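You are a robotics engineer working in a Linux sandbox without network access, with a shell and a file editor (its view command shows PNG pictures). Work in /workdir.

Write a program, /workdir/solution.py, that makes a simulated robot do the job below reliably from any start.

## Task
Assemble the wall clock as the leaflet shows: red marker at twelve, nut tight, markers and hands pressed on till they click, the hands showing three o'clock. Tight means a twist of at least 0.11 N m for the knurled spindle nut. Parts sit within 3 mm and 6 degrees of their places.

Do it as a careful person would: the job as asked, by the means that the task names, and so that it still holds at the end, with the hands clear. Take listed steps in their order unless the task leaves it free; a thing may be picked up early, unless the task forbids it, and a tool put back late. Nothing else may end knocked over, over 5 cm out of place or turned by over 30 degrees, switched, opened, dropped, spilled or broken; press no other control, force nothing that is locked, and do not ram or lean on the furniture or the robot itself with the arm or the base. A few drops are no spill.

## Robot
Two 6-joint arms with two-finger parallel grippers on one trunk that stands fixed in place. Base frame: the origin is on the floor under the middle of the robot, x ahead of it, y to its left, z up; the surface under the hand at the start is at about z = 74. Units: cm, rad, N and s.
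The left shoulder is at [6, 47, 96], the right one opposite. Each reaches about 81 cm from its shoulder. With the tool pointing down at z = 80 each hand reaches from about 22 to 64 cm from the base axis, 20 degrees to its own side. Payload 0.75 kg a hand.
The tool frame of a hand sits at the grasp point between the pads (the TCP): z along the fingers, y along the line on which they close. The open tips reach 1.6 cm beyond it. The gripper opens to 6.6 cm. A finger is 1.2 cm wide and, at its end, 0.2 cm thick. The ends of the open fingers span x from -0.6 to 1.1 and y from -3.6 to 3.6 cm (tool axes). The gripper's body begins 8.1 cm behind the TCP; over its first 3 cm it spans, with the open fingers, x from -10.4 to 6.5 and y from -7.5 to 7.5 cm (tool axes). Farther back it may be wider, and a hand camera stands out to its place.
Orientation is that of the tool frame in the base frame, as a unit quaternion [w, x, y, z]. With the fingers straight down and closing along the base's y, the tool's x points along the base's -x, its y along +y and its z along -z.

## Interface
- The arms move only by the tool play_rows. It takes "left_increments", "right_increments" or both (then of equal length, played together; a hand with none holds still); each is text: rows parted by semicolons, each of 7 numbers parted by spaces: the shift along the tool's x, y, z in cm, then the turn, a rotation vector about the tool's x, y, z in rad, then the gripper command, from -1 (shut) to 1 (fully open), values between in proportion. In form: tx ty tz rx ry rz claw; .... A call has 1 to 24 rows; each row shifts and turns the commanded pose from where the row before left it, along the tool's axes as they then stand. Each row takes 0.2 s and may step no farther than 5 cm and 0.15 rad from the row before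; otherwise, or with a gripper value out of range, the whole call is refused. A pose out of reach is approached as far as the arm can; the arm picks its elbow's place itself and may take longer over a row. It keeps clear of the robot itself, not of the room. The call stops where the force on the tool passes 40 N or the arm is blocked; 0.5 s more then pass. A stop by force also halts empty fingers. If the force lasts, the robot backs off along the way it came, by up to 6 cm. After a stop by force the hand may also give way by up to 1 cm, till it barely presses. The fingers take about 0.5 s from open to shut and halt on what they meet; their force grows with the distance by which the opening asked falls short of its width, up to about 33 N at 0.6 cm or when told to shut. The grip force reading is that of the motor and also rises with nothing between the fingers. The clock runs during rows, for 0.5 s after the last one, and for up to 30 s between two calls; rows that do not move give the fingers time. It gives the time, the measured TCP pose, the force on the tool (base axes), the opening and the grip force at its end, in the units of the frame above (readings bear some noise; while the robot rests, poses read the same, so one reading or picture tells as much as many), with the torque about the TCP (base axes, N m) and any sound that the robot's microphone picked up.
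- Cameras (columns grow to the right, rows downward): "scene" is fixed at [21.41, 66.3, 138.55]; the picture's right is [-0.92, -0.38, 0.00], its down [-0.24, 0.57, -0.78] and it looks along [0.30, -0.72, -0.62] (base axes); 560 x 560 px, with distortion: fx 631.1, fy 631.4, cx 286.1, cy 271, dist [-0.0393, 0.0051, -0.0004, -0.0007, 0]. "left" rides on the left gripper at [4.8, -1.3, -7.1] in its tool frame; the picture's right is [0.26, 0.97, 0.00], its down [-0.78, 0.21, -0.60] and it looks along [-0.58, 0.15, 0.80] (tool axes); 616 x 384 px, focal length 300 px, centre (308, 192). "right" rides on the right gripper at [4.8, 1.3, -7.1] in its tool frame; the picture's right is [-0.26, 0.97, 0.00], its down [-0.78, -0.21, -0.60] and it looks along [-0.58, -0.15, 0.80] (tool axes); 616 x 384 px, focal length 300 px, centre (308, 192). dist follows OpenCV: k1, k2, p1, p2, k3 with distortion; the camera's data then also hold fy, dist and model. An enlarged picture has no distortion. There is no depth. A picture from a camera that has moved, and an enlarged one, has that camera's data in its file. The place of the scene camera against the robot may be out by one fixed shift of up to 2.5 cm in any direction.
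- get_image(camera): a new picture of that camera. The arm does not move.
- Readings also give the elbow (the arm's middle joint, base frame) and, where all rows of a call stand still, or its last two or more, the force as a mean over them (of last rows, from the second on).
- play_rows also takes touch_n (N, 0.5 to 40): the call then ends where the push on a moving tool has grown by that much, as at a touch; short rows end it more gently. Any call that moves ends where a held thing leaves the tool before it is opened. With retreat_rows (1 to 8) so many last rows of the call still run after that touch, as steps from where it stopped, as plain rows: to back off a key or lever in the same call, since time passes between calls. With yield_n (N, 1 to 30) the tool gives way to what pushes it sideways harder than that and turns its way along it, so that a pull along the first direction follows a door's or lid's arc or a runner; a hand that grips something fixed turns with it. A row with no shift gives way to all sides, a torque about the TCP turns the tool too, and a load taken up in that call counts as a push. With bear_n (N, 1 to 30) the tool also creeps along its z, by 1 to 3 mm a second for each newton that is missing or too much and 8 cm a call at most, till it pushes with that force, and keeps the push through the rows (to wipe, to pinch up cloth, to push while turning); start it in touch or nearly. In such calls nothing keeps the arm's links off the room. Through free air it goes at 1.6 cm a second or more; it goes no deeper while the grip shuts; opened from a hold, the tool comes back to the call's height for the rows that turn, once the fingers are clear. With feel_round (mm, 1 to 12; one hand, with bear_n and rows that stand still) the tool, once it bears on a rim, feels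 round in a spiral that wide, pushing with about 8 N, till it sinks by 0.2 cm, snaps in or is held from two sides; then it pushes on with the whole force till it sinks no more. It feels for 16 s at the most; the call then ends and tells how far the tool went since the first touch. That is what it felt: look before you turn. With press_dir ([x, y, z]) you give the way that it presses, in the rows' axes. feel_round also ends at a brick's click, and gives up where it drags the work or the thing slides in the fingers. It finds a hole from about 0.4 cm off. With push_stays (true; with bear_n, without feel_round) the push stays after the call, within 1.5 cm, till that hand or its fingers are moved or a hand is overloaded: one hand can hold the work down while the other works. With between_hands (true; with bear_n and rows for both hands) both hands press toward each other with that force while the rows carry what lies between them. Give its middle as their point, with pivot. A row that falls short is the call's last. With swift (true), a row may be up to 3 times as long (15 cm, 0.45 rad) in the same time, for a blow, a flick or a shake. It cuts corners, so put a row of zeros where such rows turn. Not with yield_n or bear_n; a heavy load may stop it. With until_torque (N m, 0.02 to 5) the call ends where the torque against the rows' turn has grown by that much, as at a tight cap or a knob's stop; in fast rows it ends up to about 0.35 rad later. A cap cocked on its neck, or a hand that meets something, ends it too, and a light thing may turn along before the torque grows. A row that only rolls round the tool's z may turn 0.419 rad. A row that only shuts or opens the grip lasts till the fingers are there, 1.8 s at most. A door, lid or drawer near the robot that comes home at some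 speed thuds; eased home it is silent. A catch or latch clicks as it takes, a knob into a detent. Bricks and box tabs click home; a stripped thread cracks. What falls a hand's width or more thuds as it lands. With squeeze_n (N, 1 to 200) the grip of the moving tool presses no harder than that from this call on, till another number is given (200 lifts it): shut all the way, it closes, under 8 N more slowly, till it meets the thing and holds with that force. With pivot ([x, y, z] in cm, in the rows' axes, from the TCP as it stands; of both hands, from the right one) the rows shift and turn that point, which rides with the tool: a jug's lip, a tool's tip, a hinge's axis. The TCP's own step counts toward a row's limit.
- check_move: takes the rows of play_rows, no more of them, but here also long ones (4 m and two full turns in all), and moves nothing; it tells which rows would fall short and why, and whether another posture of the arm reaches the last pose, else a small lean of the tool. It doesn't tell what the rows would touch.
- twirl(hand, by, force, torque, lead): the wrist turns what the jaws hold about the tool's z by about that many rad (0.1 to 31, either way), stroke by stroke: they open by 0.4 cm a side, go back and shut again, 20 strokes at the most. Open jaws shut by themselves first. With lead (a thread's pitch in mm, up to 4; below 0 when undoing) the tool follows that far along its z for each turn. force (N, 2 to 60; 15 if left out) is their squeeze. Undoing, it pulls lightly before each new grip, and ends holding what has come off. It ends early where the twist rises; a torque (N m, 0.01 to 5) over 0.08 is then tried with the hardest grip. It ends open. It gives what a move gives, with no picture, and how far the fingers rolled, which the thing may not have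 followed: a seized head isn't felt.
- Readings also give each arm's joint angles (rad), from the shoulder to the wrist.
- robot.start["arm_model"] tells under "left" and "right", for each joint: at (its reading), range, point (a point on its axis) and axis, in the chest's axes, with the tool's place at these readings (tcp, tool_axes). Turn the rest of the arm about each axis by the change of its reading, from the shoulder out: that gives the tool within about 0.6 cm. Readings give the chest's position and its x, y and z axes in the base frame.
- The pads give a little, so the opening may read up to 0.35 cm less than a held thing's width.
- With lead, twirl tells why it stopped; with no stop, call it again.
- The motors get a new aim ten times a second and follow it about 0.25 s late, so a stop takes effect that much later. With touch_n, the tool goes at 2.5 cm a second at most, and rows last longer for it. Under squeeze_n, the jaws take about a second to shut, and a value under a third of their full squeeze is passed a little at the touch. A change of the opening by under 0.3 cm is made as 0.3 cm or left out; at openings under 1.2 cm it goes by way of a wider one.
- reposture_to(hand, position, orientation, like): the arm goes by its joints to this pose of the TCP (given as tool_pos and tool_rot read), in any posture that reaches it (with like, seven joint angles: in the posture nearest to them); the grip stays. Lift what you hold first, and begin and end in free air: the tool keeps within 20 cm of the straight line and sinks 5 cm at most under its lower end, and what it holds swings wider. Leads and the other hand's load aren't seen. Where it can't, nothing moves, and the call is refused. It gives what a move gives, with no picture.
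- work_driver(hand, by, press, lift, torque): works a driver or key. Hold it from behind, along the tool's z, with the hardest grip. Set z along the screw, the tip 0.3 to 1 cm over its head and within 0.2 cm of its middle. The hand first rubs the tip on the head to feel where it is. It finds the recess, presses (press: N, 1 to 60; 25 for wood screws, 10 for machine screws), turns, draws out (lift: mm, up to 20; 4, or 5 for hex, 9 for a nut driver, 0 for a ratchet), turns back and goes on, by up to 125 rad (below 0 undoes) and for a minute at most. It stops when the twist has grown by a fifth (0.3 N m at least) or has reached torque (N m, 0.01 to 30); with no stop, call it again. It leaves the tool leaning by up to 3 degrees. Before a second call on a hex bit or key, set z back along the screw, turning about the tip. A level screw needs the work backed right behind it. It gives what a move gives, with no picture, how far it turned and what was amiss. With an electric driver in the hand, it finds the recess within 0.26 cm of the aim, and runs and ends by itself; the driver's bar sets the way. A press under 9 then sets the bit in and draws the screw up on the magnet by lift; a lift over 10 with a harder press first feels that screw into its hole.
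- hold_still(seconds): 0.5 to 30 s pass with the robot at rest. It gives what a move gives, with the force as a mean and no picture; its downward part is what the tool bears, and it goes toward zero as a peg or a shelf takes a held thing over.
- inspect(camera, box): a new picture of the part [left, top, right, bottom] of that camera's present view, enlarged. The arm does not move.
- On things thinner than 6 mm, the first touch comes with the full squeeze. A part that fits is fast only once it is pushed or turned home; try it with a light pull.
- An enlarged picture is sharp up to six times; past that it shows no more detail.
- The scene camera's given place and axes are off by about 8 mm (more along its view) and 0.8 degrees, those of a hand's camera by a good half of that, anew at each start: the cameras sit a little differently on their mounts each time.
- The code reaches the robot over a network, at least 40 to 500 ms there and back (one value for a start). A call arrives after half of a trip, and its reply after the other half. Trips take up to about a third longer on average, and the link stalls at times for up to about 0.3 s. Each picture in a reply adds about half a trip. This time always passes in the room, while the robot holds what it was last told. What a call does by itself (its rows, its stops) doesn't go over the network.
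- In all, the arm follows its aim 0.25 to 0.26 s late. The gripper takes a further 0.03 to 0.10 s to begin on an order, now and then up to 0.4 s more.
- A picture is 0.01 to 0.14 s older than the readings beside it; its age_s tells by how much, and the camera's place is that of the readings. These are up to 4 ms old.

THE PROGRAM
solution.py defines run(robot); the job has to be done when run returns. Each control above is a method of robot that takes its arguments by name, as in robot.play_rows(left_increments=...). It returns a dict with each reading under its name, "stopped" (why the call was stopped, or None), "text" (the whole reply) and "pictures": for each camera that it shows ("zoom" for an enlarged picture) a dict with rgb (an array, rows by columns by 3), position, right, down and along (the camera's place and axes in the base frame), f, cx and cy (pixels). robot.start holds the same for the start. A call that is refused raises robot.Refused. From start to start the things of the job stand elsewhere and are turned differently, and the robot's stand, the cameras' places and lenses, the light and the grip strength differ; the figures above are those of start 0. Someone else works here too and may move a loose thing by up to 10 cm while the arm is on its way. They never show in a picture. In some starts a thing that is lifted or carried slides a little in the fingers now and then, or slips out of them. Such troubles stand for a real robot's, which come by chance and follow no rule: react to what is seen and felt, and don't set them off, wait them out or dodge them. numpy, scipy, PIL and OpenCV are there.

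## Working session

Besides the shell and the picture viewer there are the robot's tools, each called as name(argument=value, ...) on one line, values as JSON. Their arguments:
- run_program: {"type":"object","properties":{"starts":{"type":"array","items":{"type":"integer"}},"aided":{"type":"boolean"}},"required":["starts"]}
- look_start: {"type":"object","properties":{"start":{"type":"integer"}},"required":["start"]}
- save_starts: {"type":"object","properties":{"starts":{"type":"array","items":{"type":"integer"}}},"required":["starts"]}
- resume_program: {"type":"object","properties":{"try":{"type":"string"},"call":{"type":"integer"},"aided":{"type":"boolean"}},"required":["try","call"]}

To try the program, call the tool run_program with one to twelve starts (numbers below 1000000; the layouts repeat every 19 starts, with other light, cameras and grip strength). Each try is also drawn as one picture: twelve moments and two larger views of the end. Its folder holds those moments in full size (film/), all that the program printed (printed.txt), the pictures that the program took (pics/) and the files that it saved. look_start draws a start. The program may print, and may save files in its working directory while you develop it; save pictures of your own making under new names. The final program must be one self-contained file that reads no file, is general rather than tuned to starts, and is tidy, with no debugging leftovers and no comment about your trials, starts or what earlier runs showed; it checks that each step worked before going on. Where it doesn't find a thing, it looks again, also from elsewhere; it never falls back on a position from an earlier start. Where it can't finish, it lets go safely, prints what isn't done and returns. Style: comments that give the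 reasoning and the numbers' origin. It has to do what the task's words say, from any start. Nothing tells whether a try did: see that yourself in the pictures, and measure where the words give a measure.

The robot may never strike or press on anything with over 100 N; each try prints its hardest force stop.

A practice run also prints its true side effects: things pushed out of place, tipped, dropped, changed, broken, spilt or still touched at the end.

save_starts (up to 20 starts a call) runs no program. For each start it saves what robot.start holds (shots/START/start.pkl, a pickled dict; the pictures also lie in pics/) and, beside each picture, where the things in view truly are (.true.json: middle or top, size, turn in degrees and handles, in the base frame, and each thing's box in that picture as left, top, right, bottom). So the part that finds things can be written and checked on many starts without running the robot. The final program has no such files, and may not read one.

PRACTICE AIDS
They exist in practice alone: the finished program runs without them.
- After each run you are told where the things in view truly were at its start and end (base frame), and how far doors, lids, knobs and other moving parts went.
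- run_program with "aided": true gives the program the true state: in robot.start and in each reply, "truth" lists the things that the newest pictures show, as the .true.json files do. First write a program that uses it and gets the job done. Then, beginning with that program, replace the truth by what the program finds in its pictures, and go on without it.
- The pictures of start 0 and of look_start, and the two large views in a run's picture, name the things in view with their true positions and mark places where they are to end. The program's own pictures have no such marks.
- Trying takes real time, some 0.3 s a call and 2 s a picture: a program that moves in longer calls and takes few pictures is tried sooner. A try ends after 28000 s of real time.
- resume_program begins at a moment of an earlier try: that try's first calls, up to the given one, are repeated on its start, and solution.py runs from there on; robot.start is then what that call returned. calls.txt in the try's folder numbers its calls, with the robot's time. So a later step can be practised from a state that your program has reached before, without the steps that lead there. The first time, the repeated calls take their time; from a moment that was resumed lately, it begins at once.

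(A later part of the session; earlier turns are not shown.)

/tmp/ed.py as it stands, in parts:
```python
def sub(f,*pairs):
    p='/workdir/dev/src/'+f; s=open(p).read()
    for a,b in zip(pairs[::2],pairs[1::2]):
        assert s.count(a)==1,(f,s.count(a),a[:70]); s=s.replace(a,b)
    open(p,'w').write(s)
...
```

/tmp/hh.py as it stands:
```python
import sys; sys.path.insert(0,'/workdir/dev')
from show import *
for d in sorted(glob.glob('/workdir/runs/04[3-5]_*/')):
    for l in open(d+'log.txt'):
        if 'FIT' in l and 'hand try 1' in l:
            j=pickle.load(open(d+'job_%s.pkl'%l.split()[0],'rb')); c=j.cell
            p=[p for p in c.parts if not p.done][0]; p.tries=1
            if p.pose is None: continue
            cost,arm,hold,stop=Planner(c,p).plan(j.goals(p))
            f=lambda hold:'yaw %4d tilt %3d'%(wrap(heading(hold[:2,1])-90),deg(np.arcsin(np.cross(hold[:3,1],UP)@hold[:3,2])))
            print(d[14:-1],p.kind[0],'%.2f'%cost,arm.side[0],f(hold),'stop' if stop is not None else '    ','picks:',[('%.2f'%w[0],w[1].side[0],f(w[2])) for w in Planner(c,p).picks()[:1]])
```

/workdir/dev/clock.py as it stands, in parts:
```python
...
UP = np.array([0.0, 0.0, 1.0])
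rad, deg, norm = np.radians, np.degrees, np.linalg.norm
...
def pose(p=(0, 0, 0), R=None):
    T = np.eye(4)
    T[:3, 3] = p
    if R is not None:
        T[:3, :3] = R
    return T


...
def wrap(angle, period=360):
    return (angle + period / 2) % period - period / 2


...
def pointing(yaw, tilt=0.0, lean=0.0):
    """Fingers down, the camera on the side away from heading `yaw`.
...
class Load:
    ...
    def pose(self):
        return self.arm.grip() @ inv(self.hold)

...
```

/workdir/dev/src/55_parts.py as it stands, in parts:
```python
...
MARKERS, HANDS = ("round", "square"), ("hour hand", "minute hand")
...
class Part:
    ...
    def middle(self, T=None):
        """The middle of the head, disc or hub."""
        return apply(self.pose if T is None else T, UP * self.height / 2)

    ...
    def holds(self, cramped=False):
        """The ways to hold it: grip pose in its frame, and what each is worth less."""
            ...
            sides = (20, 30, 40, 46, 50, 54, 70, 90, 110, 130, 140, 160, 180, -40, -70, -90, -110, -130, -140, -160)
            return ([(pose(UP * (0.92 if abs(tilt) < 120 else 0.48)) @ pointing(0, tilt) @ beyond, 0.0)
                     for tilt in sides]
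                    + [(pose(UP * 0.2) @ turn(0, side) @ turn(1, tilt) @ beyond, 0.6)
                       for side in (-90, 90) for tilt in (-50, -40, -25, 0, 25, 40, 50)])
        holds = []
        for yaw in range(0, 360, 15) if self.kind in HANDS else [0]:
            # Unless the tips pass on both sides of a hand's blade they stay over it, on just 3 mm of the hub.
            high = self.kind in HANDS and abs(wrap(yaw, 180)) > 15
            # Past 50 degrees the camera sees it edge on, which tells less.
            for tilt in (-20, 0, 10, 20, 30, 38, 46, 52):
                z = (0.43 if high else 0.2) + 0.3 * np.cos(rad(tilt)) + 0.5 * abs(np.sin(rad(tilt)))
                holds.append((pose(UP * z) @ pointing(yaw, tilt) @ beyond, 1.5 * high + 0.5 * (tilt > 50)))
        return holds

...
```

```bash
cd /workdir; cat dev/src/40_arm.py
```

```text
# --------------------------------------------------------------------------
# The arms
# --------------------------------------------------------------------------

# Link lengths and the upper arm's kink, from robot.start["arm_model"].
UPPER, KINK, FORE, HAND = np.hypot(30, 6), np.arctan2(6, 30), 30.0, 20.0

# The joints' ranges less a margin, narrowed so that the elbow never gets
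# straight (0.2) nor the wrist flat (0): there the arm no longer follows. Nor
# does the upper arm lean back far enough to put the elbow into the wall.
JOINT_LOW = np.array([-2.0, -0.3, 0.5, -2.3, 0.33, -2.9])
JOINT_HIGH = np.array([2.0, 1.18, 2.95, 2.3, 2.08, 2.9])

ROW_SHIFT, ROW_TURN = 4.0, 0.14       # a row may step 5 cm and 0.15 rad
FULL_WIDTH = 6.6
TOUCH = 9.0                           # N; on the way down friction alone reads up to 7
SHOULDER = np.eye(6)[1]               # this way the shoulder lowers the arm
STICKING = 0.05                       # rad; it rises only once its command is this far ahead
# N m per rad that a joint lags its command, measured with the fingertips on the table.
STIFFNESS = np.array([300, 220, 450, 150, 280, 100])


def forward(shoulder, q):
    q = deg(q)
    T = pose(shoulder) @ turn(2, q[0]) @ turn(1, q[1] + deg(KINK)) @ pose(UP * UPPER)
    T = T @ turn(1, q[2] - deg(KINK)) @ pose(UP * FORE)
    return T @ turn(2, q[3]) @ turn(1, q[4]) @ turn(2, q[5]) @ pose(UP * HAND)


def inverse(shoulder, T):
    """Joint angles for one pose or many, elbow up; out of reach it comes out straight."""
    x, y, z = (T[..., :3, 3] - HAND * T[..., :3, 2] - shoulder).T
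    swing, out = np.arctan2(y, x), np.hypot(x, y)
    far = np.hypot(out, z)
    upper = np.arctan2(out, z) - np.arccos(np.minimum(1, (UPPER ** 2 + far ** 2 - FORE ** 2) / (2 * UPPER * far)))
    fore = np.arctan2(out - UPPER * np.sin(upper), z - UPPER * np.cos(upper))
    # M is the tool's orientation in the forearm's axes.
    M = Rotation.from_euler("ZY", np.array([swing, fore]).T).inv().as_matrix() @ T[..., :3, :3]
    return np.array([swing, upper - KINK, fore - upper + KINK, np.arctan2(M[..., 1, 2], M[..., 0, 2]),
                     np.arccos(M[..., 2, 2].clip(-1, 1)), np.arctan2(M[..., 2, 1], -M[..., 2, 0])]).T


class Arm:
    """One arm, told where its fingertips are truly to go.

    The readings are off by some degrees. They are put right by `errors`: six
    joint offsets, a shift of the shoulder and the camera's seat on the wrist,
    which calibrate() finds. `eye` is the camera's pose in the grip frame: the
    tool's axes, with the origin between the ends of the fingers.
    """

    def __init__(self, robot, side):
        self.robot, self.side = robot, side
        self.sign = 1 if side == "left" else -1
        self.shoulder = np.add(robot.start["chest position"], robot.start["arm_model"][side]["point"][1])
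        self.errors = np.zeros(15)
        self.claw, self.parked = 1.0, False
        self.clicked, self.catches = False, 0
        self.take(robot.start)
        self.aim, self.anchored = self.tool, False
        self.sag = 0.0            # how far the shoulder hangs below its command on the way down
        self.mount = inv(self.tool) @ self.camera_of(robot.start["pictures"][side])
        # The brightest third of the first picture is mostly the white table.
        rgb = robot.start["pictures"][side]["rgb"].astype(float)
        light = rgb[rgb.mean(2) > np.percentile(rgb.mean(2), 70)]
        self.white = np.median(light / light.mean(1, keepdims=True), axis=0)
        self.eye = shifted(self.mount, [-0.2, 0, -1.55])

    def take(self, reply):
        self.reply = reply
        w, x, y, z = reply[self.side + "_tool_rot"]
        self.tool = pose(reply[self.side + "_tool_pos"], Rotation.from_quat([x, y, z, w]).as_matrix())
        self.width = reply[self.side + "_gripper_width"]
        self.force = np.array(reply[self.side + "_force"])
        self.twist = -np.dot(reply[self.side + "_wrist_torque"], self.tool[:3, 2])
        self.listen(reply)

    def listen(self, reply):
        """A catch snaps as it takes a part, and pops if it lets go again."""
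        for sound in re.findall("snap|click|pop", " ".join(re.findall("heard: .*", reply["text"]))):
            self.clicked = sound != "pop"
            self.catches += 1 if self.clicked else -1

    @staticmethod
    def camera_of(picture):
        axes = np.c_[picture["right"], picture["down"], picture["along"]]
        return pose(picture["position"], Rotation.from_matrix(axes).as_matrix())

    def posture(self):
        return inverse(self.shoulder, self.tool)

    def command(self):
        return inverse(self.shoulder, self.aim)

    def lag(self):
        return self.command() - self.posture()

    def astray(self):
        """Whether it is farther from its command than friction explains, in free air.

        The robot silently cuts short a command that comes too near itself.
        """
        return np.abs(self.lag() + 0.03 * SHOULDER).max() > 0.045

    def camera(self, q=None, errors=None):
        """Where the camera truly is, now or at the joint readings q."""
        q = self.posture() if q is None else q
        e = self.errors if errors is None else errors
        return forward(self.shoulder + e[6:9], q + e[:6]) @ twist(e[9:]) @ self.mount

    def grip(self, q=None):
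        return self.camera(q) @ inv(self.eye)

    def roll_axis(self):
        """Where the last joint's axis passes between the pads, in the grip frame."""
        tool = self.eye @ inv(twist(self.errors[9:]) @ self.mount)
        return tool[:3, 3] - tool[:3, 2] * (tool[2, 3] + 0.3)

    def joints(self, grip):
        """The joint readings that bring the grip frame to this pose."""
        e = self.errors
        tool = grip @ self.eye @ inv(twist(e[9:]) @ self.mount)
        return inverse(self.shoulder + e[6:9], tool) - e[:6]

    def spare(self, grips):
        """How many rad the joints have left at these poses; below 0 out of reach."""
        q = self.joints(grips)
        return np.minimum(q - JOINT_LOW, JOINT_HIGH - q).min(-1)

    def strain(self, grips, hover, least):
        """How awkward it is to work at these poses, coming from `hover` cm above.

        Near a straight elbow or a flat wrist a small step takes a large turn
        of the joints, and the hand jumps by millimetres. Near a joint's end
        nothing is left for a grasp that comes out a little differently.
        """
        cost = 0.2 * (1 - grips[..., 2, 2] ** 2)
        for poses in (grips, raised(grips, hover)):
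            _, _, elbow, _, wrist, roll = self.joints(poses).T
            spare = self.spare(poses)
            cost = cost + np.where(spare > least, 2 * np.maximum(1.0 - elbow, 0) + 2 * np.maximum(0.65 - wrist, 0)
                                   + 0.02 * np.abs(roll) + 8 * np.maximum(0.06 - spare, 0), np.inf)
        return cost

    def play(self, aims, **options):
        """Command these tool poses, a row each; False if that was stopped."""
        rows = []
        for aim in aims:
            step = untwist(inv(self.aim) @ aim)
            most = 0.41 if norm(step[:5]) < 1e-6 else 0.148       # a pure roll may be longer
            for left in range(int(max(norm(step[:3]) / 4.9, norm(step[3:]) / most)) + 1, 0, -1):
                step = untwist(inv(self.aim) @ aim) / left
                rows.append(" ".join(f"{v:.5f}" for v in [*step, self.claw]))
                self.aim = self.aim @ twist(step)
        for first in range(0, len(rows), 24):
            text = ";".join(rows[first:first + 24])
            self.take(self.robot.play_rows(**{self.side + "_increments": text}, **options))
            if self.reply["stopped"]:
                break
        # The hardest push leaves a joint 0.1 rad behind.
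        if self.reply["stopped"] or np.abs(self.lag()).max() > 0.15:
            self.aim, self.anchored = self.tool, False
            return False
        return True

    def follow(self, aims):
        if not self.play(aims):
            raise Trouble(f"the {self.side} arm was held back ({self.reply['stopped'] or 'by its own limits'})")

    def anchor(self):
        """Rows add to a command that can't be read; in free air, set it outright."""
        if self.astray():
            self.aim, self.anchored = self.tool, False
        if not self.anchored:
            x, y, z, w = Rotation.from_matrix(self.aim[:3, :3]).as_quat()
            with suppress(self.robot.Refused):
                self.take(self.robot.reposture_to(hand=self.side, position=self.aim[:3, 3].tolist(),
                                                  orientation=[w, x, y, z],
                                                  like=self.reply[self.side + "_joint angles"]))
                self.anchored = True

    def swing(self, stops):
        """Go by the joints through these postures, so the wrist never turns over."""
        path = []
        for a, b in zip(stops, stops[1:]):
            for n in range(2, 100):
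                aims = [forward(self.shoulder, q) for q in np.linspace(a, b, n)]
                steps = np.array([untwist(inv(p) @ q) for p, q in zip(aims, aims[1:])])
                if norm(steps[:, :3], axis=1).max() < ROW_SHIFT and norm(steps[:, 3:], axis=1).max() < ROW_TURN:
                    break
            path += aims[1:]
        self.follow(path + path[-1:])

    def slide(self, grip):
        """Go to a pose close by, and arrive with the shoulder on its way down.

        The command moves by what is still missing, so that whatever the soft
        joints lag behind it is made good.
        """
        start, wanted = self.command(), self.joints(grip)
        goal = start + wanted - self.posture()
        goal[1] = wanted[1] - self.sag
        if wanted[1] < self.posture()[1] - 0.004:
            self.swing([start, start - STICKING * SHOULDER, goal - 1.2 * STICKING * SHOULDER, goal])
        else:
            self.swing([start, (start + goal) / 2, goal])

    def lift(self, by):
        """Go straight up. The shoulder gets its lead first, or the other joints would drag the hand sideways."""
        lead = -STICKING * norm((self.tool[:3, 3] - self.shoulder)[:2]) / 55
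        return self.play([forward(self.shoulder, inverse(self.shoulder, raised(self.tool, h)) + lead * SHOULDER)
                          for h in np.linspace(0, by, int(by / 0.7) + 2)])

    def steer(self, grip, point, height):
        """One step down toward `height` above a pose, and to right over it.

        What counts is where `point` (grip frame) gets to. Its last millimetres
        sideways are made by the wrist alone, whose joints stick the least; and
        the hand never goes up, as the shoulder would not follow.
        """
        miss = apply(grip, point) - apply(self.grip(), point)
        sink = min(miss[2] + height, 0)
        miss[2] = 0
        if norm(miss) > 0.4:
            return self.slide(raised(grip, self.height_over(grip, point) + sink / 2))
        wrist, along = self.aim[:3, 3] - HAND * self.aim[:3, 2], self.aim[:3, 2]
        miss[2] = -miss @ along / min(along[2], -0.6)
        spin = Rotation.from_rotvec(np.cross(along, miss) / (HAND + 1.5 + point[2])).as_matrix()
        n = int(-sink / 0.5) + 1
        self.follow([pose(wrist + k / n * sink * UP, spin) @ shifted(self.aim, -wrist) for k in range(1, n + 1)])

    def lower(self, grip, point, height=0.0, within=0.17):
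        """Come down to `height` over a pose, and `within` cm beside it; False if it met something first.

        The shoulder moves in jumps of up to 0.45 cm, so the last step is made
        no shorter than that, and the last 0.15 cm are not insisted on.
        """
        for _ in range(12):
            left = self.height_over(grip, point) - height
            if self.force[2] > TOUCH or left < 0.15 and self.off_line(grip, point) < within:
                break
            stay = left if left < 0.15 else 0 if left < 0.9 else max(0.55, 0.45 * left)
            self.steer(grip, point, height + stay)
        return self.height_over(grip, point) - height < 0.25

    def roll(self, angle, step, **options):
        """Let the fingers go where `claw` says, then turn the last joint alone; False if stopped."""
        n = int(abs(angle) / step) + 1
        return self.play([self.aim @ turn(2, deg(angle) * k / n) for k in range(n + 1)], **options)

    def push(self, force):
        """One step toward pushing straight down with `force` N.

        A command that simply lies lower would shove sideways nearly as hard,
        so each joint is given the lead that its share of the force calls for.
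        """
        q, tip = self.posture(), [0, 0, 1.5]
        levers = np.array([apply(forward(self.shoulder, q + d), tip) - apply(forward(self.shoulder, q), tip)
                           for d in np.eye(6) * 1e-4]) / 1e-2
        lead = 0.8 * levers @ (self.force - force * UP) / STIFFNESS
        return self.play([forward(self.shoulder, self.command() + lead)] * 2)

    def height_over(self, grip, point):
        return (apply(self.grip(), point) - apply(grip, point))[2]

    def off_line(self, grip, point):
        return norm((apply(self.grip(), point) - apply(grip, point))[:2])

    def set_claw(self, width):
        self.claw = float(np.clip(2 * width / FULL_WIDTH - 1, -1, 1))

    def open_to(self, width, **options):
        self.set_claw(width)
        self.play([self.aim], **options)

    def look(self, points=None):
        """A picture; with `points`, enlarged round them if that is worth it."""
        part = None
        if points is not None:
            picture = self.robot.start["pictures"][self.side]
            size = np.array(picture["rgb"].shape[1::-1])
            uv = View(picture, self.camera()).project(points)
            # Past six times an enlargement shows no more.
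            half = size / 2 * np.clip(np.max(np.ptp(uv, axis=0) / size), 1 / 6, 1)
            middle = np.clip((uv.min(0) + uv.max(0)) / 2, half, size - half)
            if half[0] < 0.45 * size[0]:
                part = [int(round(v)) for v in (*(middle - half), *(middle + half))]
        reply = self.robot.inspect(camera=self.side, box=part) if part else self.robot.get_image(camera=self.side)
        picture = reply["pictures"]["zoom" if part else self.side]
        self.listen(reply)
        # The arm creeps, so the picture's own pose is the better reading.
        self.tool = self.camera_of(picture) @ inv(self.mount)
        view = View(picture, self.camera(), self.white)
        view.posture = self.posture()
        view.hidden = view.cover(fingers(self.width, 6.7), self.grip(), view.f / 150)
        return view

    def facing(self, point, distance, yaw, tilt, above=0.0):
        """The grip pose from which the camera sees `point` that far off.

        The point comes `above` degrees over the picture's middle, where the
        fingers hide less.
        """
        T = pointing(yaw, tilt)
        ray = apply(self.eye, distance * np.array([0, -np.sin(rad(above)), np.cos(rad(above))]))
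        return pose(point - T[:3, :3] @ ray, T[:3, :3])

    def find_fingers(self):
        """Measure `eye` from the fingers' outline at three openings; False if that isn't clear."""
        sights = []
        for width in (1.6, 4.0, FULL_WIDTH):
            self.open_to(width)
            self.play([self.aim] * 2)
            view = self.look(apply(self.grip(), box([-2, 2], [-4.5, 4.5], [0])))
            view.camera, view.hidden = self.eye, 0 * view.hidden
            sights.append((view, fingers(self.width)))
        # The camera sits up to 0.8 cm off its drawing, so begin all round.
        fits = [fit_outline(sights, "black", pose([x, y, 0]), [1, 1, 1, 1, 1, 1], (30, 16, 8), np.eye(4))
                for x in (-0.6, 0, 0.6) for y in (-0.6, 0, 0.6)]
        T = max(fits, key=lambda T: outline_score(sights, "black", T))
        T = fit_outline(sights, "black", T, [1, 1, 1, 1, 1, 1], prior=np.eye(4))
        if outline_score(sights, "black", T) < SURE:
            return False
        self.eye = inv(T) @ self.eye
        return True
```

```bash
cd /workdir; sed -i "s#04\[3-5\]_#04[3-8]_#" /tmp/hh.py; timeout 550 python3 /tmp/hh.py 2>&1 | cut -c1-140
```

```text
043_start12 h 1.60 r yaw   90 tilt  20      picks: [('0.52', 'r', 'yaw   15 tilt  38')]
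043_start12 m 0.13 r yaw   15 tilt  20      picks: [('0.08', 'r', 'yaw   15 tilt  20')]
043_start16 h 1.72 r yaw  120 tilt  29      picks: [('1.58', 'r', 'yaw   59 tilt  29')]
043_start16 m 0.37 r yaw   15 tilt  38      picks: [('0.20', 'r', 'yaw   15 tilt  38')]
043_start17 h 0.84 r yaw   15 tilt  46      picks: [('0.51', 'r', 'yaw   15 tilt  46')]
043_start17 m 0.19 r yaw -165 tilt -20      picks: [('0.08', 'r', 'yaw   15 tilt  20')]
043_start18 h 1.60 r yaw   90 tilt  20      picks: [('0.95', 'r', 'yaw   15 tilt  38')]
043_start18 m 0.15 r yaw   15 tilt  20      picks: [('0.10', 'r', 'yaw -165 tilt -20')]
043_start4 h 3.04 r yaw   59 tilt  38 stop picks: [('1.66', 'r', 'yaw  120 tilt  45')]
043_start4 m 2.63 r yaw  150 tilt  46      picks: [('1.53', 'r', 'yaw   90 tilt  20')]
043_start6 h 1.88 r yaw   59 tilt  29      picks: [('1.58', 'r', 'yaw   59 tilt  29')]
043_start6 m 0.34 r yaw   15 tilt  38      picks: [('0.19', 'r', 'yaw   15 tilt  46')]
044_start1 h 1.66 r yaw   90 tilt  20      picks: [('0.66', 'r', 'yaw   15 tilt  46')]
044_start1 m 0.15 r yaw -165 tilt -20      picks: [('0.08', 'r', 'yaw   15 tilt  20')]
044_start14 h 1.66 r yaw  105 tilt  20      picks: [('0.67', 'r', 'yaw   15 tilt  46')]
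044_start14 m 0.16 r yaw -165 tilt -20      picks: [('0.08', 'r', 'yaw   15 tilt  20')]
044_start15 h 3.32 r yaw   45 tilt  46 stop picks: [('1.84', 'r', 'yaw   45 tilt  46')]
044_start15 m 1.69 r yaw  120 tilt  29      picks: [('1.59', 'r', 'yaw   45 tilt  29')]
044_start3 h 1.74 r yaw   59 tilt  29      picks: [('1.61', 'r', 'yaw   59 tilt  29')]
044_start3 m 1.48 r yaw   15 tilt  30      picks: [('0.58', 'r', 'yaw   15 tilt  46')]
044_start7 h 2.42 r yaw   45 tilt  38      picks: [('1.71', 'r', 'yaw  105 tilt  38')]
044_start7 m 2.93 r yaw   45 tilt  29 stop picks: [('1.59', 'r', 'yaw   45 tilt  29')]
044_start9 h 1.75 r yaw   90 tilt  29      picks: [('1.59', 'r', 'yaw   90 tilt  29')]
044_start9 m 0.82 r yaw   15 tilt  46      picks: [('0.58', 'r', 'yaw   15 tilt  46')]
045_start21 h 1.61 r yaw   90 tilt  20      picks: [('1.38', 'r', 'yaw   15 tilt  38')]
045_start21 m 0.20 r yaw   15 tilt  20      picks: [('0.09', 'r', 'yaw -165 tilt -20')]
045_start24 h 1.60 r yaw   90 tilt  20      picks: [('0.96', 'r', 'yaw   15 tilt  38')]
045_start24 m 0.17 r yaw   15 tilt  20      picks: [('0.10', 'r', 'yaw -165 tilt -20')]
045_start26 h 2.41 r yaw   45 tilt  38      picks: [('1.70', 'r', 'yaw  105 tilt  38')]
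045_start26 m 2.93 r yaw   45 tilt  29 stop picks: [('1.58', 'r', 'yaw   45 tilt  29')]
045_start28 h 1.74 r yaw   90 tilt  29      picks: [('1.58', 'r', 'yaw   90 tilt  29')]
045_start28 m 0.85 r yaw   15 tilt  46      picks: [('0.62', 'r', 'yaw   15 tilt  46')]
045_start32 h 1.69 r yaw   59 tilt  29      picks: [('1.57', 'r', 'yaw  105 tilt  30')]
045_start32 m 0.64 r yaw   15 tilt  20      picks: [('0.24', 'r', 'yaw   15 tilt  46')]
045_start35 h 1.73 r yaw  120 tilt  29      picks: [('1.58', 'r', 'yaw   59 tilt  29')]
046_start35 h 0.08 r yaw   15 tilt   9      picks: [('0.04', 'r', 'yaw   15 tilt   9')]
046_start35 m 0.41 r yaw   15 tilt  38      picks: [('0.23', 'r', 'yaw   15 tilt  46')]
Traceback (most recent call last):
  File "/tmp/hh.py", line 4, in <module>
    for l in open(d+'log.txt'):
             ~~~~^^^^^^^^^^^^^
FileNotFoundError: [Errno 2] No such file or directory: '/workdir/runs/047_start38/log.txt'
```

```bash
cd /workdir; timeout 500 python3 /tmp/hg.py 2>&1 | cut -c1-190
```

```text
041_start0 h yaw   90 hold 20 down [ 0.1  0.9 -0.5] mv ['1', '0', '0'] q2 1.00 z 76.31 w 1.27 tq 0.01  tip z 0.53 [ 0.2  0.3 -0.5]
041_start10 h yaw   75 hold 20 down [-0.7 -0.7 -1.5] mv ['1', '0', '0'] q2 1.03 z 76.25 w 1.26 tq -0.05  tip z 0.57 [0.4 0.1 0.1]
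041_start11 h yaw   92 hold 20 down [0.7 0.3 0.6] mv ['0', '0', '-1'] q2 1.02 z 76.51 w 1.27 tq -0.08  tip z 0.61 [-0.1  0.1 -0.5]
041_start2 h yaw   91 hold 20 down [-0.8 -0.2 -0.4] mv ['1', '0', '0'] q2 1.00 z 76.34 w 1.27 tq 0.03  tip z 0.52 [-0.4  0.4 -0.8]
041_start5 h yaw   74 hold 20 down [-0.2  0.2 -0. ] mv ['0', '0', '0'] q2 1.03 z 76.39 w 1.26 tq -0.04  tip z 0.53 [-0.1  0.1 -1. ]
043_start12 h yaw   98 hold 20 down [ 1.5  0.1 -1.9] mv ['0', '1', '1'] q2 1.10 z 76.48 w 1.27 tq -0.04  tip z 0.45 [ 0.3  0.  -0.8]
043_start16 h yaw  999 hold -29 down [ 0.1 -0.8 -1.5] mv ['0', '-3', '0'] q2 1.04 z 75.97 w 1.06 tq 0.07  tip z 0.00 
043_start16 h yaw   43 hold 38 down [ 0.8  1.1 -0.2] mv ['-1', '-1', '-1'] q2 1.01 z 76.04 w 1.25 tq -0.05  tip z 0.76 [0.2 0.2 0.5]
043_start17 h yaw   74 hold 20 down [-0.1 -0.3  1.1] mv ['0', '1', '-1'] q2 1.08 z 76.22 w 1.27 tq 0.05  tip z 0.49 [ 0.3  0.  -1.8]
043_start18 h yaw   91 hold 20 down [ 0.6 -0.3 -0.7] mv ['0', '1', '0'] q2 1.02 z 76.28 w 1.27 tq 0.03  tip z 0.54 [-0.4  0.  -0.2]
043_start4 h yaw  123 hold -45 down [-1.1 -0.6 -1.3] mv ['1', '0', '0'] q2 1.10 z 76.66 w 1.27 tq 0.04  tip z 0.69 [-0.4  0.  -0.3]
043_start4 m yaw  152 hold -45 down [ 0.  -0.3 -0. ] mv ['0', '0', '0'] q2 0.89 z 76.52 w 1.32 tq -0.05  tip z 0.49 [-0.2  0.1 -4.3]
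043_start6 h yaw   59 hold 29 down [0.8 0.9 0.7] mv ['0', '0', '-1'] q2 1.07 z 76.56 w 1.28 tq -0.02  tip z 0.61 [-0.1  0.3 -1.6]
044_start1 h yaw   92 hold 20 down [-0.1  1.1 -0.6] mv ['0', '-1', '0'] q2 1.06 z 76.36 w 1.30 tq -0.04  tip z 0.42 [-0.3 -0.2 -1.7]
044_start14 h yaw  106 hold -20 down [ 0.1 -0.3  0.9] mv ['0', '0', '-1'] q2 1.01 z 76.44 w 1.26 tq -0.01  tip z 0.66 [-0.1 -0.1 -0. ]
044_start15 h yaw   44 hold 52 down [-0.9 -1.2 -0.7] mv ['1', '1', '-1'] q2 1.03 z 76.58 w 1.25 tq -0.01  tip z 0.70 [-0.2  0.7 -0.5]
044_start15 m yaw  122 hold -29 down [-0.7  0.2 -0.2] mv ['0', '0', '0'] q2 1.06 z 76.54 w 1.25 tq 0.03  tip z 0.84 [-0.3  0.   1.6]
044_start3 h yaw   92 hold 29 down [-0.7 -0.6 -0.6] mv ['0', '0', '0'] q2 1.02 z 76.44 w 1.26 tq 0.00  tip z 0.64 [-0.4 -0.1  0.2]
044_start3 m yaw   75 hold 20 down [-0.3 -0.3  0.8] mv ['0', '0', '0'] q2 1.06 z 76.49 w 1.30 tq 0.04  tip z 0.71 [-0.3 -0.1  0.2]
044_start7 h yaw   41 hold 38 down [-1.   0.3 -1.2] mv ['0', '-1', '0'] q2 0.89 z 76.43 w 1.26 tq -0.03  tip z 0.59 [-0.  -0.  -1.1]
044_start7 m yaw   34 hold 29 down [ 0.  -1.5 -0.1] mv ['0', '2', '0'] q2 1.05 z 76.47 w 1.29 tq 0.03  tip z 0.63 [ 0.4  0.1 -1.2]
044_start9 h yaw   77 hold 29 down [-0.3 -0.   0.5] mv ['0', '0', '-1'] q2 1.02 z 76.10 w 1.26 tq -0.00  tip z 0.64 [ 0.1  0.4 -0.3]
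045_start21 h yaw   92 hold 20 down [-0.8  0.9 -2.2] mv ['0', '0', '0'] q2 1.01 z 76.11 w 1.28 tq 0.01  tip z 0.39 [ 0.4  0.1 -0.3]
045_start24 h yaw   92 hold 20 down [-0.6 -1.  -0.5] mv ['0', '0', '-2'] q2 1.02 z 76.20 w 1.27 tq -0.05  tip z 0.43 [ 0.2  0.  -0.1]
045_start26 h yaw   44 hold 38 down [-0.9  0.8 -1.3] mv ['0', '-1', '0'] q2 0.91 z 76.39 w 1.26 tq 0.00  tip z 0.47 [ 0.6  0.2 -2. ]
045_start26 m yaw   42 hold 29 down [-0.1  0.1 -1.1] mv ['0', '0', '0'] q2 1.04 z 76.40 w 1.29 tq 0.03  tip z 0.57 [ 0.2 -0.1 -0.8]
045_start28 h yaw  999 hold 29 down [-0.7  0.7  0.7] mv ['2', '2', '3'] q2 1.01 z 76.57 w 0.00 tq -0.03  tip z 0.00 
045_start28 h yaw  104 hold -45 down [ 0.9  0.4 -1.4] mv ['0', '0', '-1'] q2 1.10 z 76.07 w 1.26 tq 0.02  tip z 0.62 [-0.4  0.3  0.3]
045_start32 h yaw   59 hold 29 down [ 0.4 -0.3 -1.1] mv ['0', '0', '-1'] q2 1.06 z 76.41 w 1.26 tq -0.01  tip z 0.46 [ 0.6  0.3 -1.5]
045_start35 h yaw  115 hold -29 down [-1.5 -0.7 -1.2] mv ['1', '-1', '0'] q2 1.03 z 75.94 w 1.24 tq 0.00  tip z 0.59 [-1.3  0.2  0.6]
048_start57 h yaw   89 hold 20 down [-0.1 -0.1 -0.2] mv ['0', '0', '0'] q2 1.02 z 76.29 w 1.28 tq -0.04  tip z 0.48 [ 0.2  0.3 -0.8]
048_start60 h yaw   85 hold 29 down [ 0.4  0.8 -0.9] mv ['0', '-1', '0'] q2 1.02 z 76.36 w 1.26 tq -0.01  tip z 0.53 [-0.3  0.3 -0.5]
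048_start61 h yaw   27 hold 38 down [-0.7 -1.4 -1.3] mv ['-1', '1', '0'] q2 0.98 z 76.34 w 1.30 tq -0.02  tip z 0.35 [-0.5  0.  -2.2]
048_start61 m yaw  152 hold -45 down [ 0.3 -0.2  0.2] mv ['0', '0', '0'] q2 0.90 z 76.55 w 1.30 tq -0.03  tip z 0.47 [-0.3 -0.  -4.2]
048_start64 h yaw   45 hold 38 down [ 0.1 -0.7  1. ] mv ['0', '0', '0'] q2 0.90 z 76.47 w 1.25 tq -0.03  tip z 0.74 [-0.9  0.2 -0. ]
048_start64 m yaw   33 hold 29 down [ 0.2  0.5 -1.2] mv ['0', '0', '0'] q2 1.04 z 76.21 w 1.30 tq -0.00  tip z 0.39 [ 0.2  0.  -1.7]
048_start68 h yaw   91 hold 20 down [-0.7 -0.3 -1.3] mv ['0', '-1', '0'] q2 1.01 z 76.31 w 1.29 tq -0.04  tip z 0.41 [-0.5  0.2 -0.2]
048_start73 h yaw  999 hold -29 down [-0.5 -0.3 -0.8] mv ['2', '1', '4'] q2 1.03 z 76.37 w 0.00 tq -0.02  tip z 0.00 
048_start75 h yaw   90 hold 20 down [0.3 0.4 0.1] mv ['-1', '0', '-1'] q2 1.02 z 76.22 w 1.27 tq 0.03  tip z 0.46 [ 0.4  0.1 -0.3]
```

```bash
cd /workdir; cp -r dev/src dev/src_ctx10; cd dev; python3 - <<'P'
from ed import *
sub('55_parts.py','''            high = self.kind in HANDS and abs(wrap(yaw, 180)) > 15
            # Past 50 degrees the camera sees it edge on, which tells less.
            for tilt in (-20, 0, 10, 20, 30, 38, 46, 52):
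                z = (0.43 if high else 0.2) + 0.3 * np.cos(rad(tilt)) + 0.5 * abs(np.sin(rad(tilt)))
                holds.append((pose(UP * z) @ pointing(yaw, tilt) @ beyond, 1.5 * high + 0.5 * (tilt > 50)))
''','''            # They then reach farther past it, which brings their lowest edge nearer to its middle.
            high = self.kind in HANDS and abs(wrap(yaw, 180)) > 15
            lowest, past = (0.43, 0.55) if high else (0.2, 0.3)
            # Past 50 degrees the camera sees it edge on, which tells less.
            for tilt in (-20, 0, 10, 20, 30, 38, 46, 52):
                z = lowest + past * np.cos(rad(tilt)) + 0.5 * abs(np.sin(rad(tilt)))
                holds.append((pose(UP * z) @ pointing(yaw, tilt) @ pose(UP * past), 1.5 * high + 0.5 * (tilt > 50)))
''')
P
./build.sh; cd ..; sed -i "s#04\[3-8\]_#04[38]_#" /tmp/hh.py; timeout 550 python3 /tmp/hh.py 2>&1 | cut -c1-140
```

```text
043_start12 h 1.60 r yaw   90 tilt  20      picks: [('0.52', 'r', 'yaw   15 tilt  38')]
043_start12 m 0.13 r yaw   15 tilt  20      picks: [('0.08', 'r', 'yaw   15 tilt  20')]
043_start16 h 1.72 r yaw  120 tilt  29      picks: [('1.58', 'r', 'yaw   59 tilt  29')]
043_start16 m 0.37 r yaw   15 tilt  38      picks: [('0.20', 'r', 'yaw   15 tilt  38')]
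043_start17 h 0.84 r yaw   15 tilt  46      picks: [('0.51', 'r', 'yaw   15 tilt  46')]
043_start17 m 0.19 r yaw -165 tilt -20      picks: [('0.08', 'r', 'yaw   15 tilt  20')]
043_start18 h 1.60 r yaw   90 tilt  20      picks: [('0.95', 'r', 'yaw   15 tilt  38')]
043_start18 m 0.15 r yaw   15 tilt  20      picks: [('0.10', 'r', 'yaw -165 tilt -20')]
043_start4 h 3.09 r yaw   59 tilt  38 stop picks: [('1.66', 'r', 'yaw  120 tilt  45')]
043_start4 m 2.65 r yaw  150 tilt  46      picks: [('1.53', 'r', 'yaw   90 tilt  20')]
043_start6 h 1.86 r yaw   59 tilt  29      picks: [('1.58', 'r', 'yaw   59 tilt  29')]
043_start6 m 0.34 r yaw   15 tilt  38      picks: [('0.19', 'r', 'yaw   15 tilt  46')]
048_start57 h 1.59 r yaw   90 tilt  20      picks: [('1.53', 'r', 'yaw   90 tilt  20')]
048_start57 m 0.14 r yaw   15 tilt  20      picks: [('0.08', 'r', 'yaw   15 tilt  20')]
048_start60 h 1.73 r yaw   90 tilt  29      picks: [('1.62', 'r', 'yaw   90 tilt  29')]
048_start60 m 1.49 r yaw   15 tilt  30      picks: [('0.59', 'r', 'yaw   15 tilt  46')]
048_start61 h 2.97 r yaw   59 tilt  38 stop picks: [('1.66', 'r', 'yaw  120 tilt  45')]
048_start61 m 2.58 r yaw  150 tilt  46      picks: [('1.53', 'r', 'yaw   90 tilt  20')]
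048_start64 h 2.42 r yaw   45 tilt  38      picks: [('1.74', 'r', 'yaw  105 tilt  38')]
048_start64 m 2.93 r yaw   45 tilt  29 stop picks: [('1.58', 'r', 'yaw   15 tilt  46')]
048_start68 h 1.61 r yaw   90 tilt  20      picks: [('0.96', 'r', 'yaw   15 tilt  38')]
048_start68 m 0.19 r yaw   15 tilt  20      picks: [('0.10', 'r', 'yaw -165 tilt -20')]
048_start73 h 1.73 r yaw  120 tilt  29      picks: [('1.58', 'r', 'yaw   59 tilt  29')]
048_start73 m 0.40 r yaw   15 tilt  38      picks: [('0.23', 'r', 'yaw   15 tilt  46')]
048_start75 h 1.60 r yaw   90 tilt  20      picks: [('1.07', 'r', 'yaw   15 tilt  38')]
048_start75 m 0.18 r yaw   15 tilt  20      picks: [('0.10', 'r', 'yaw -165 tilt -20')]
```

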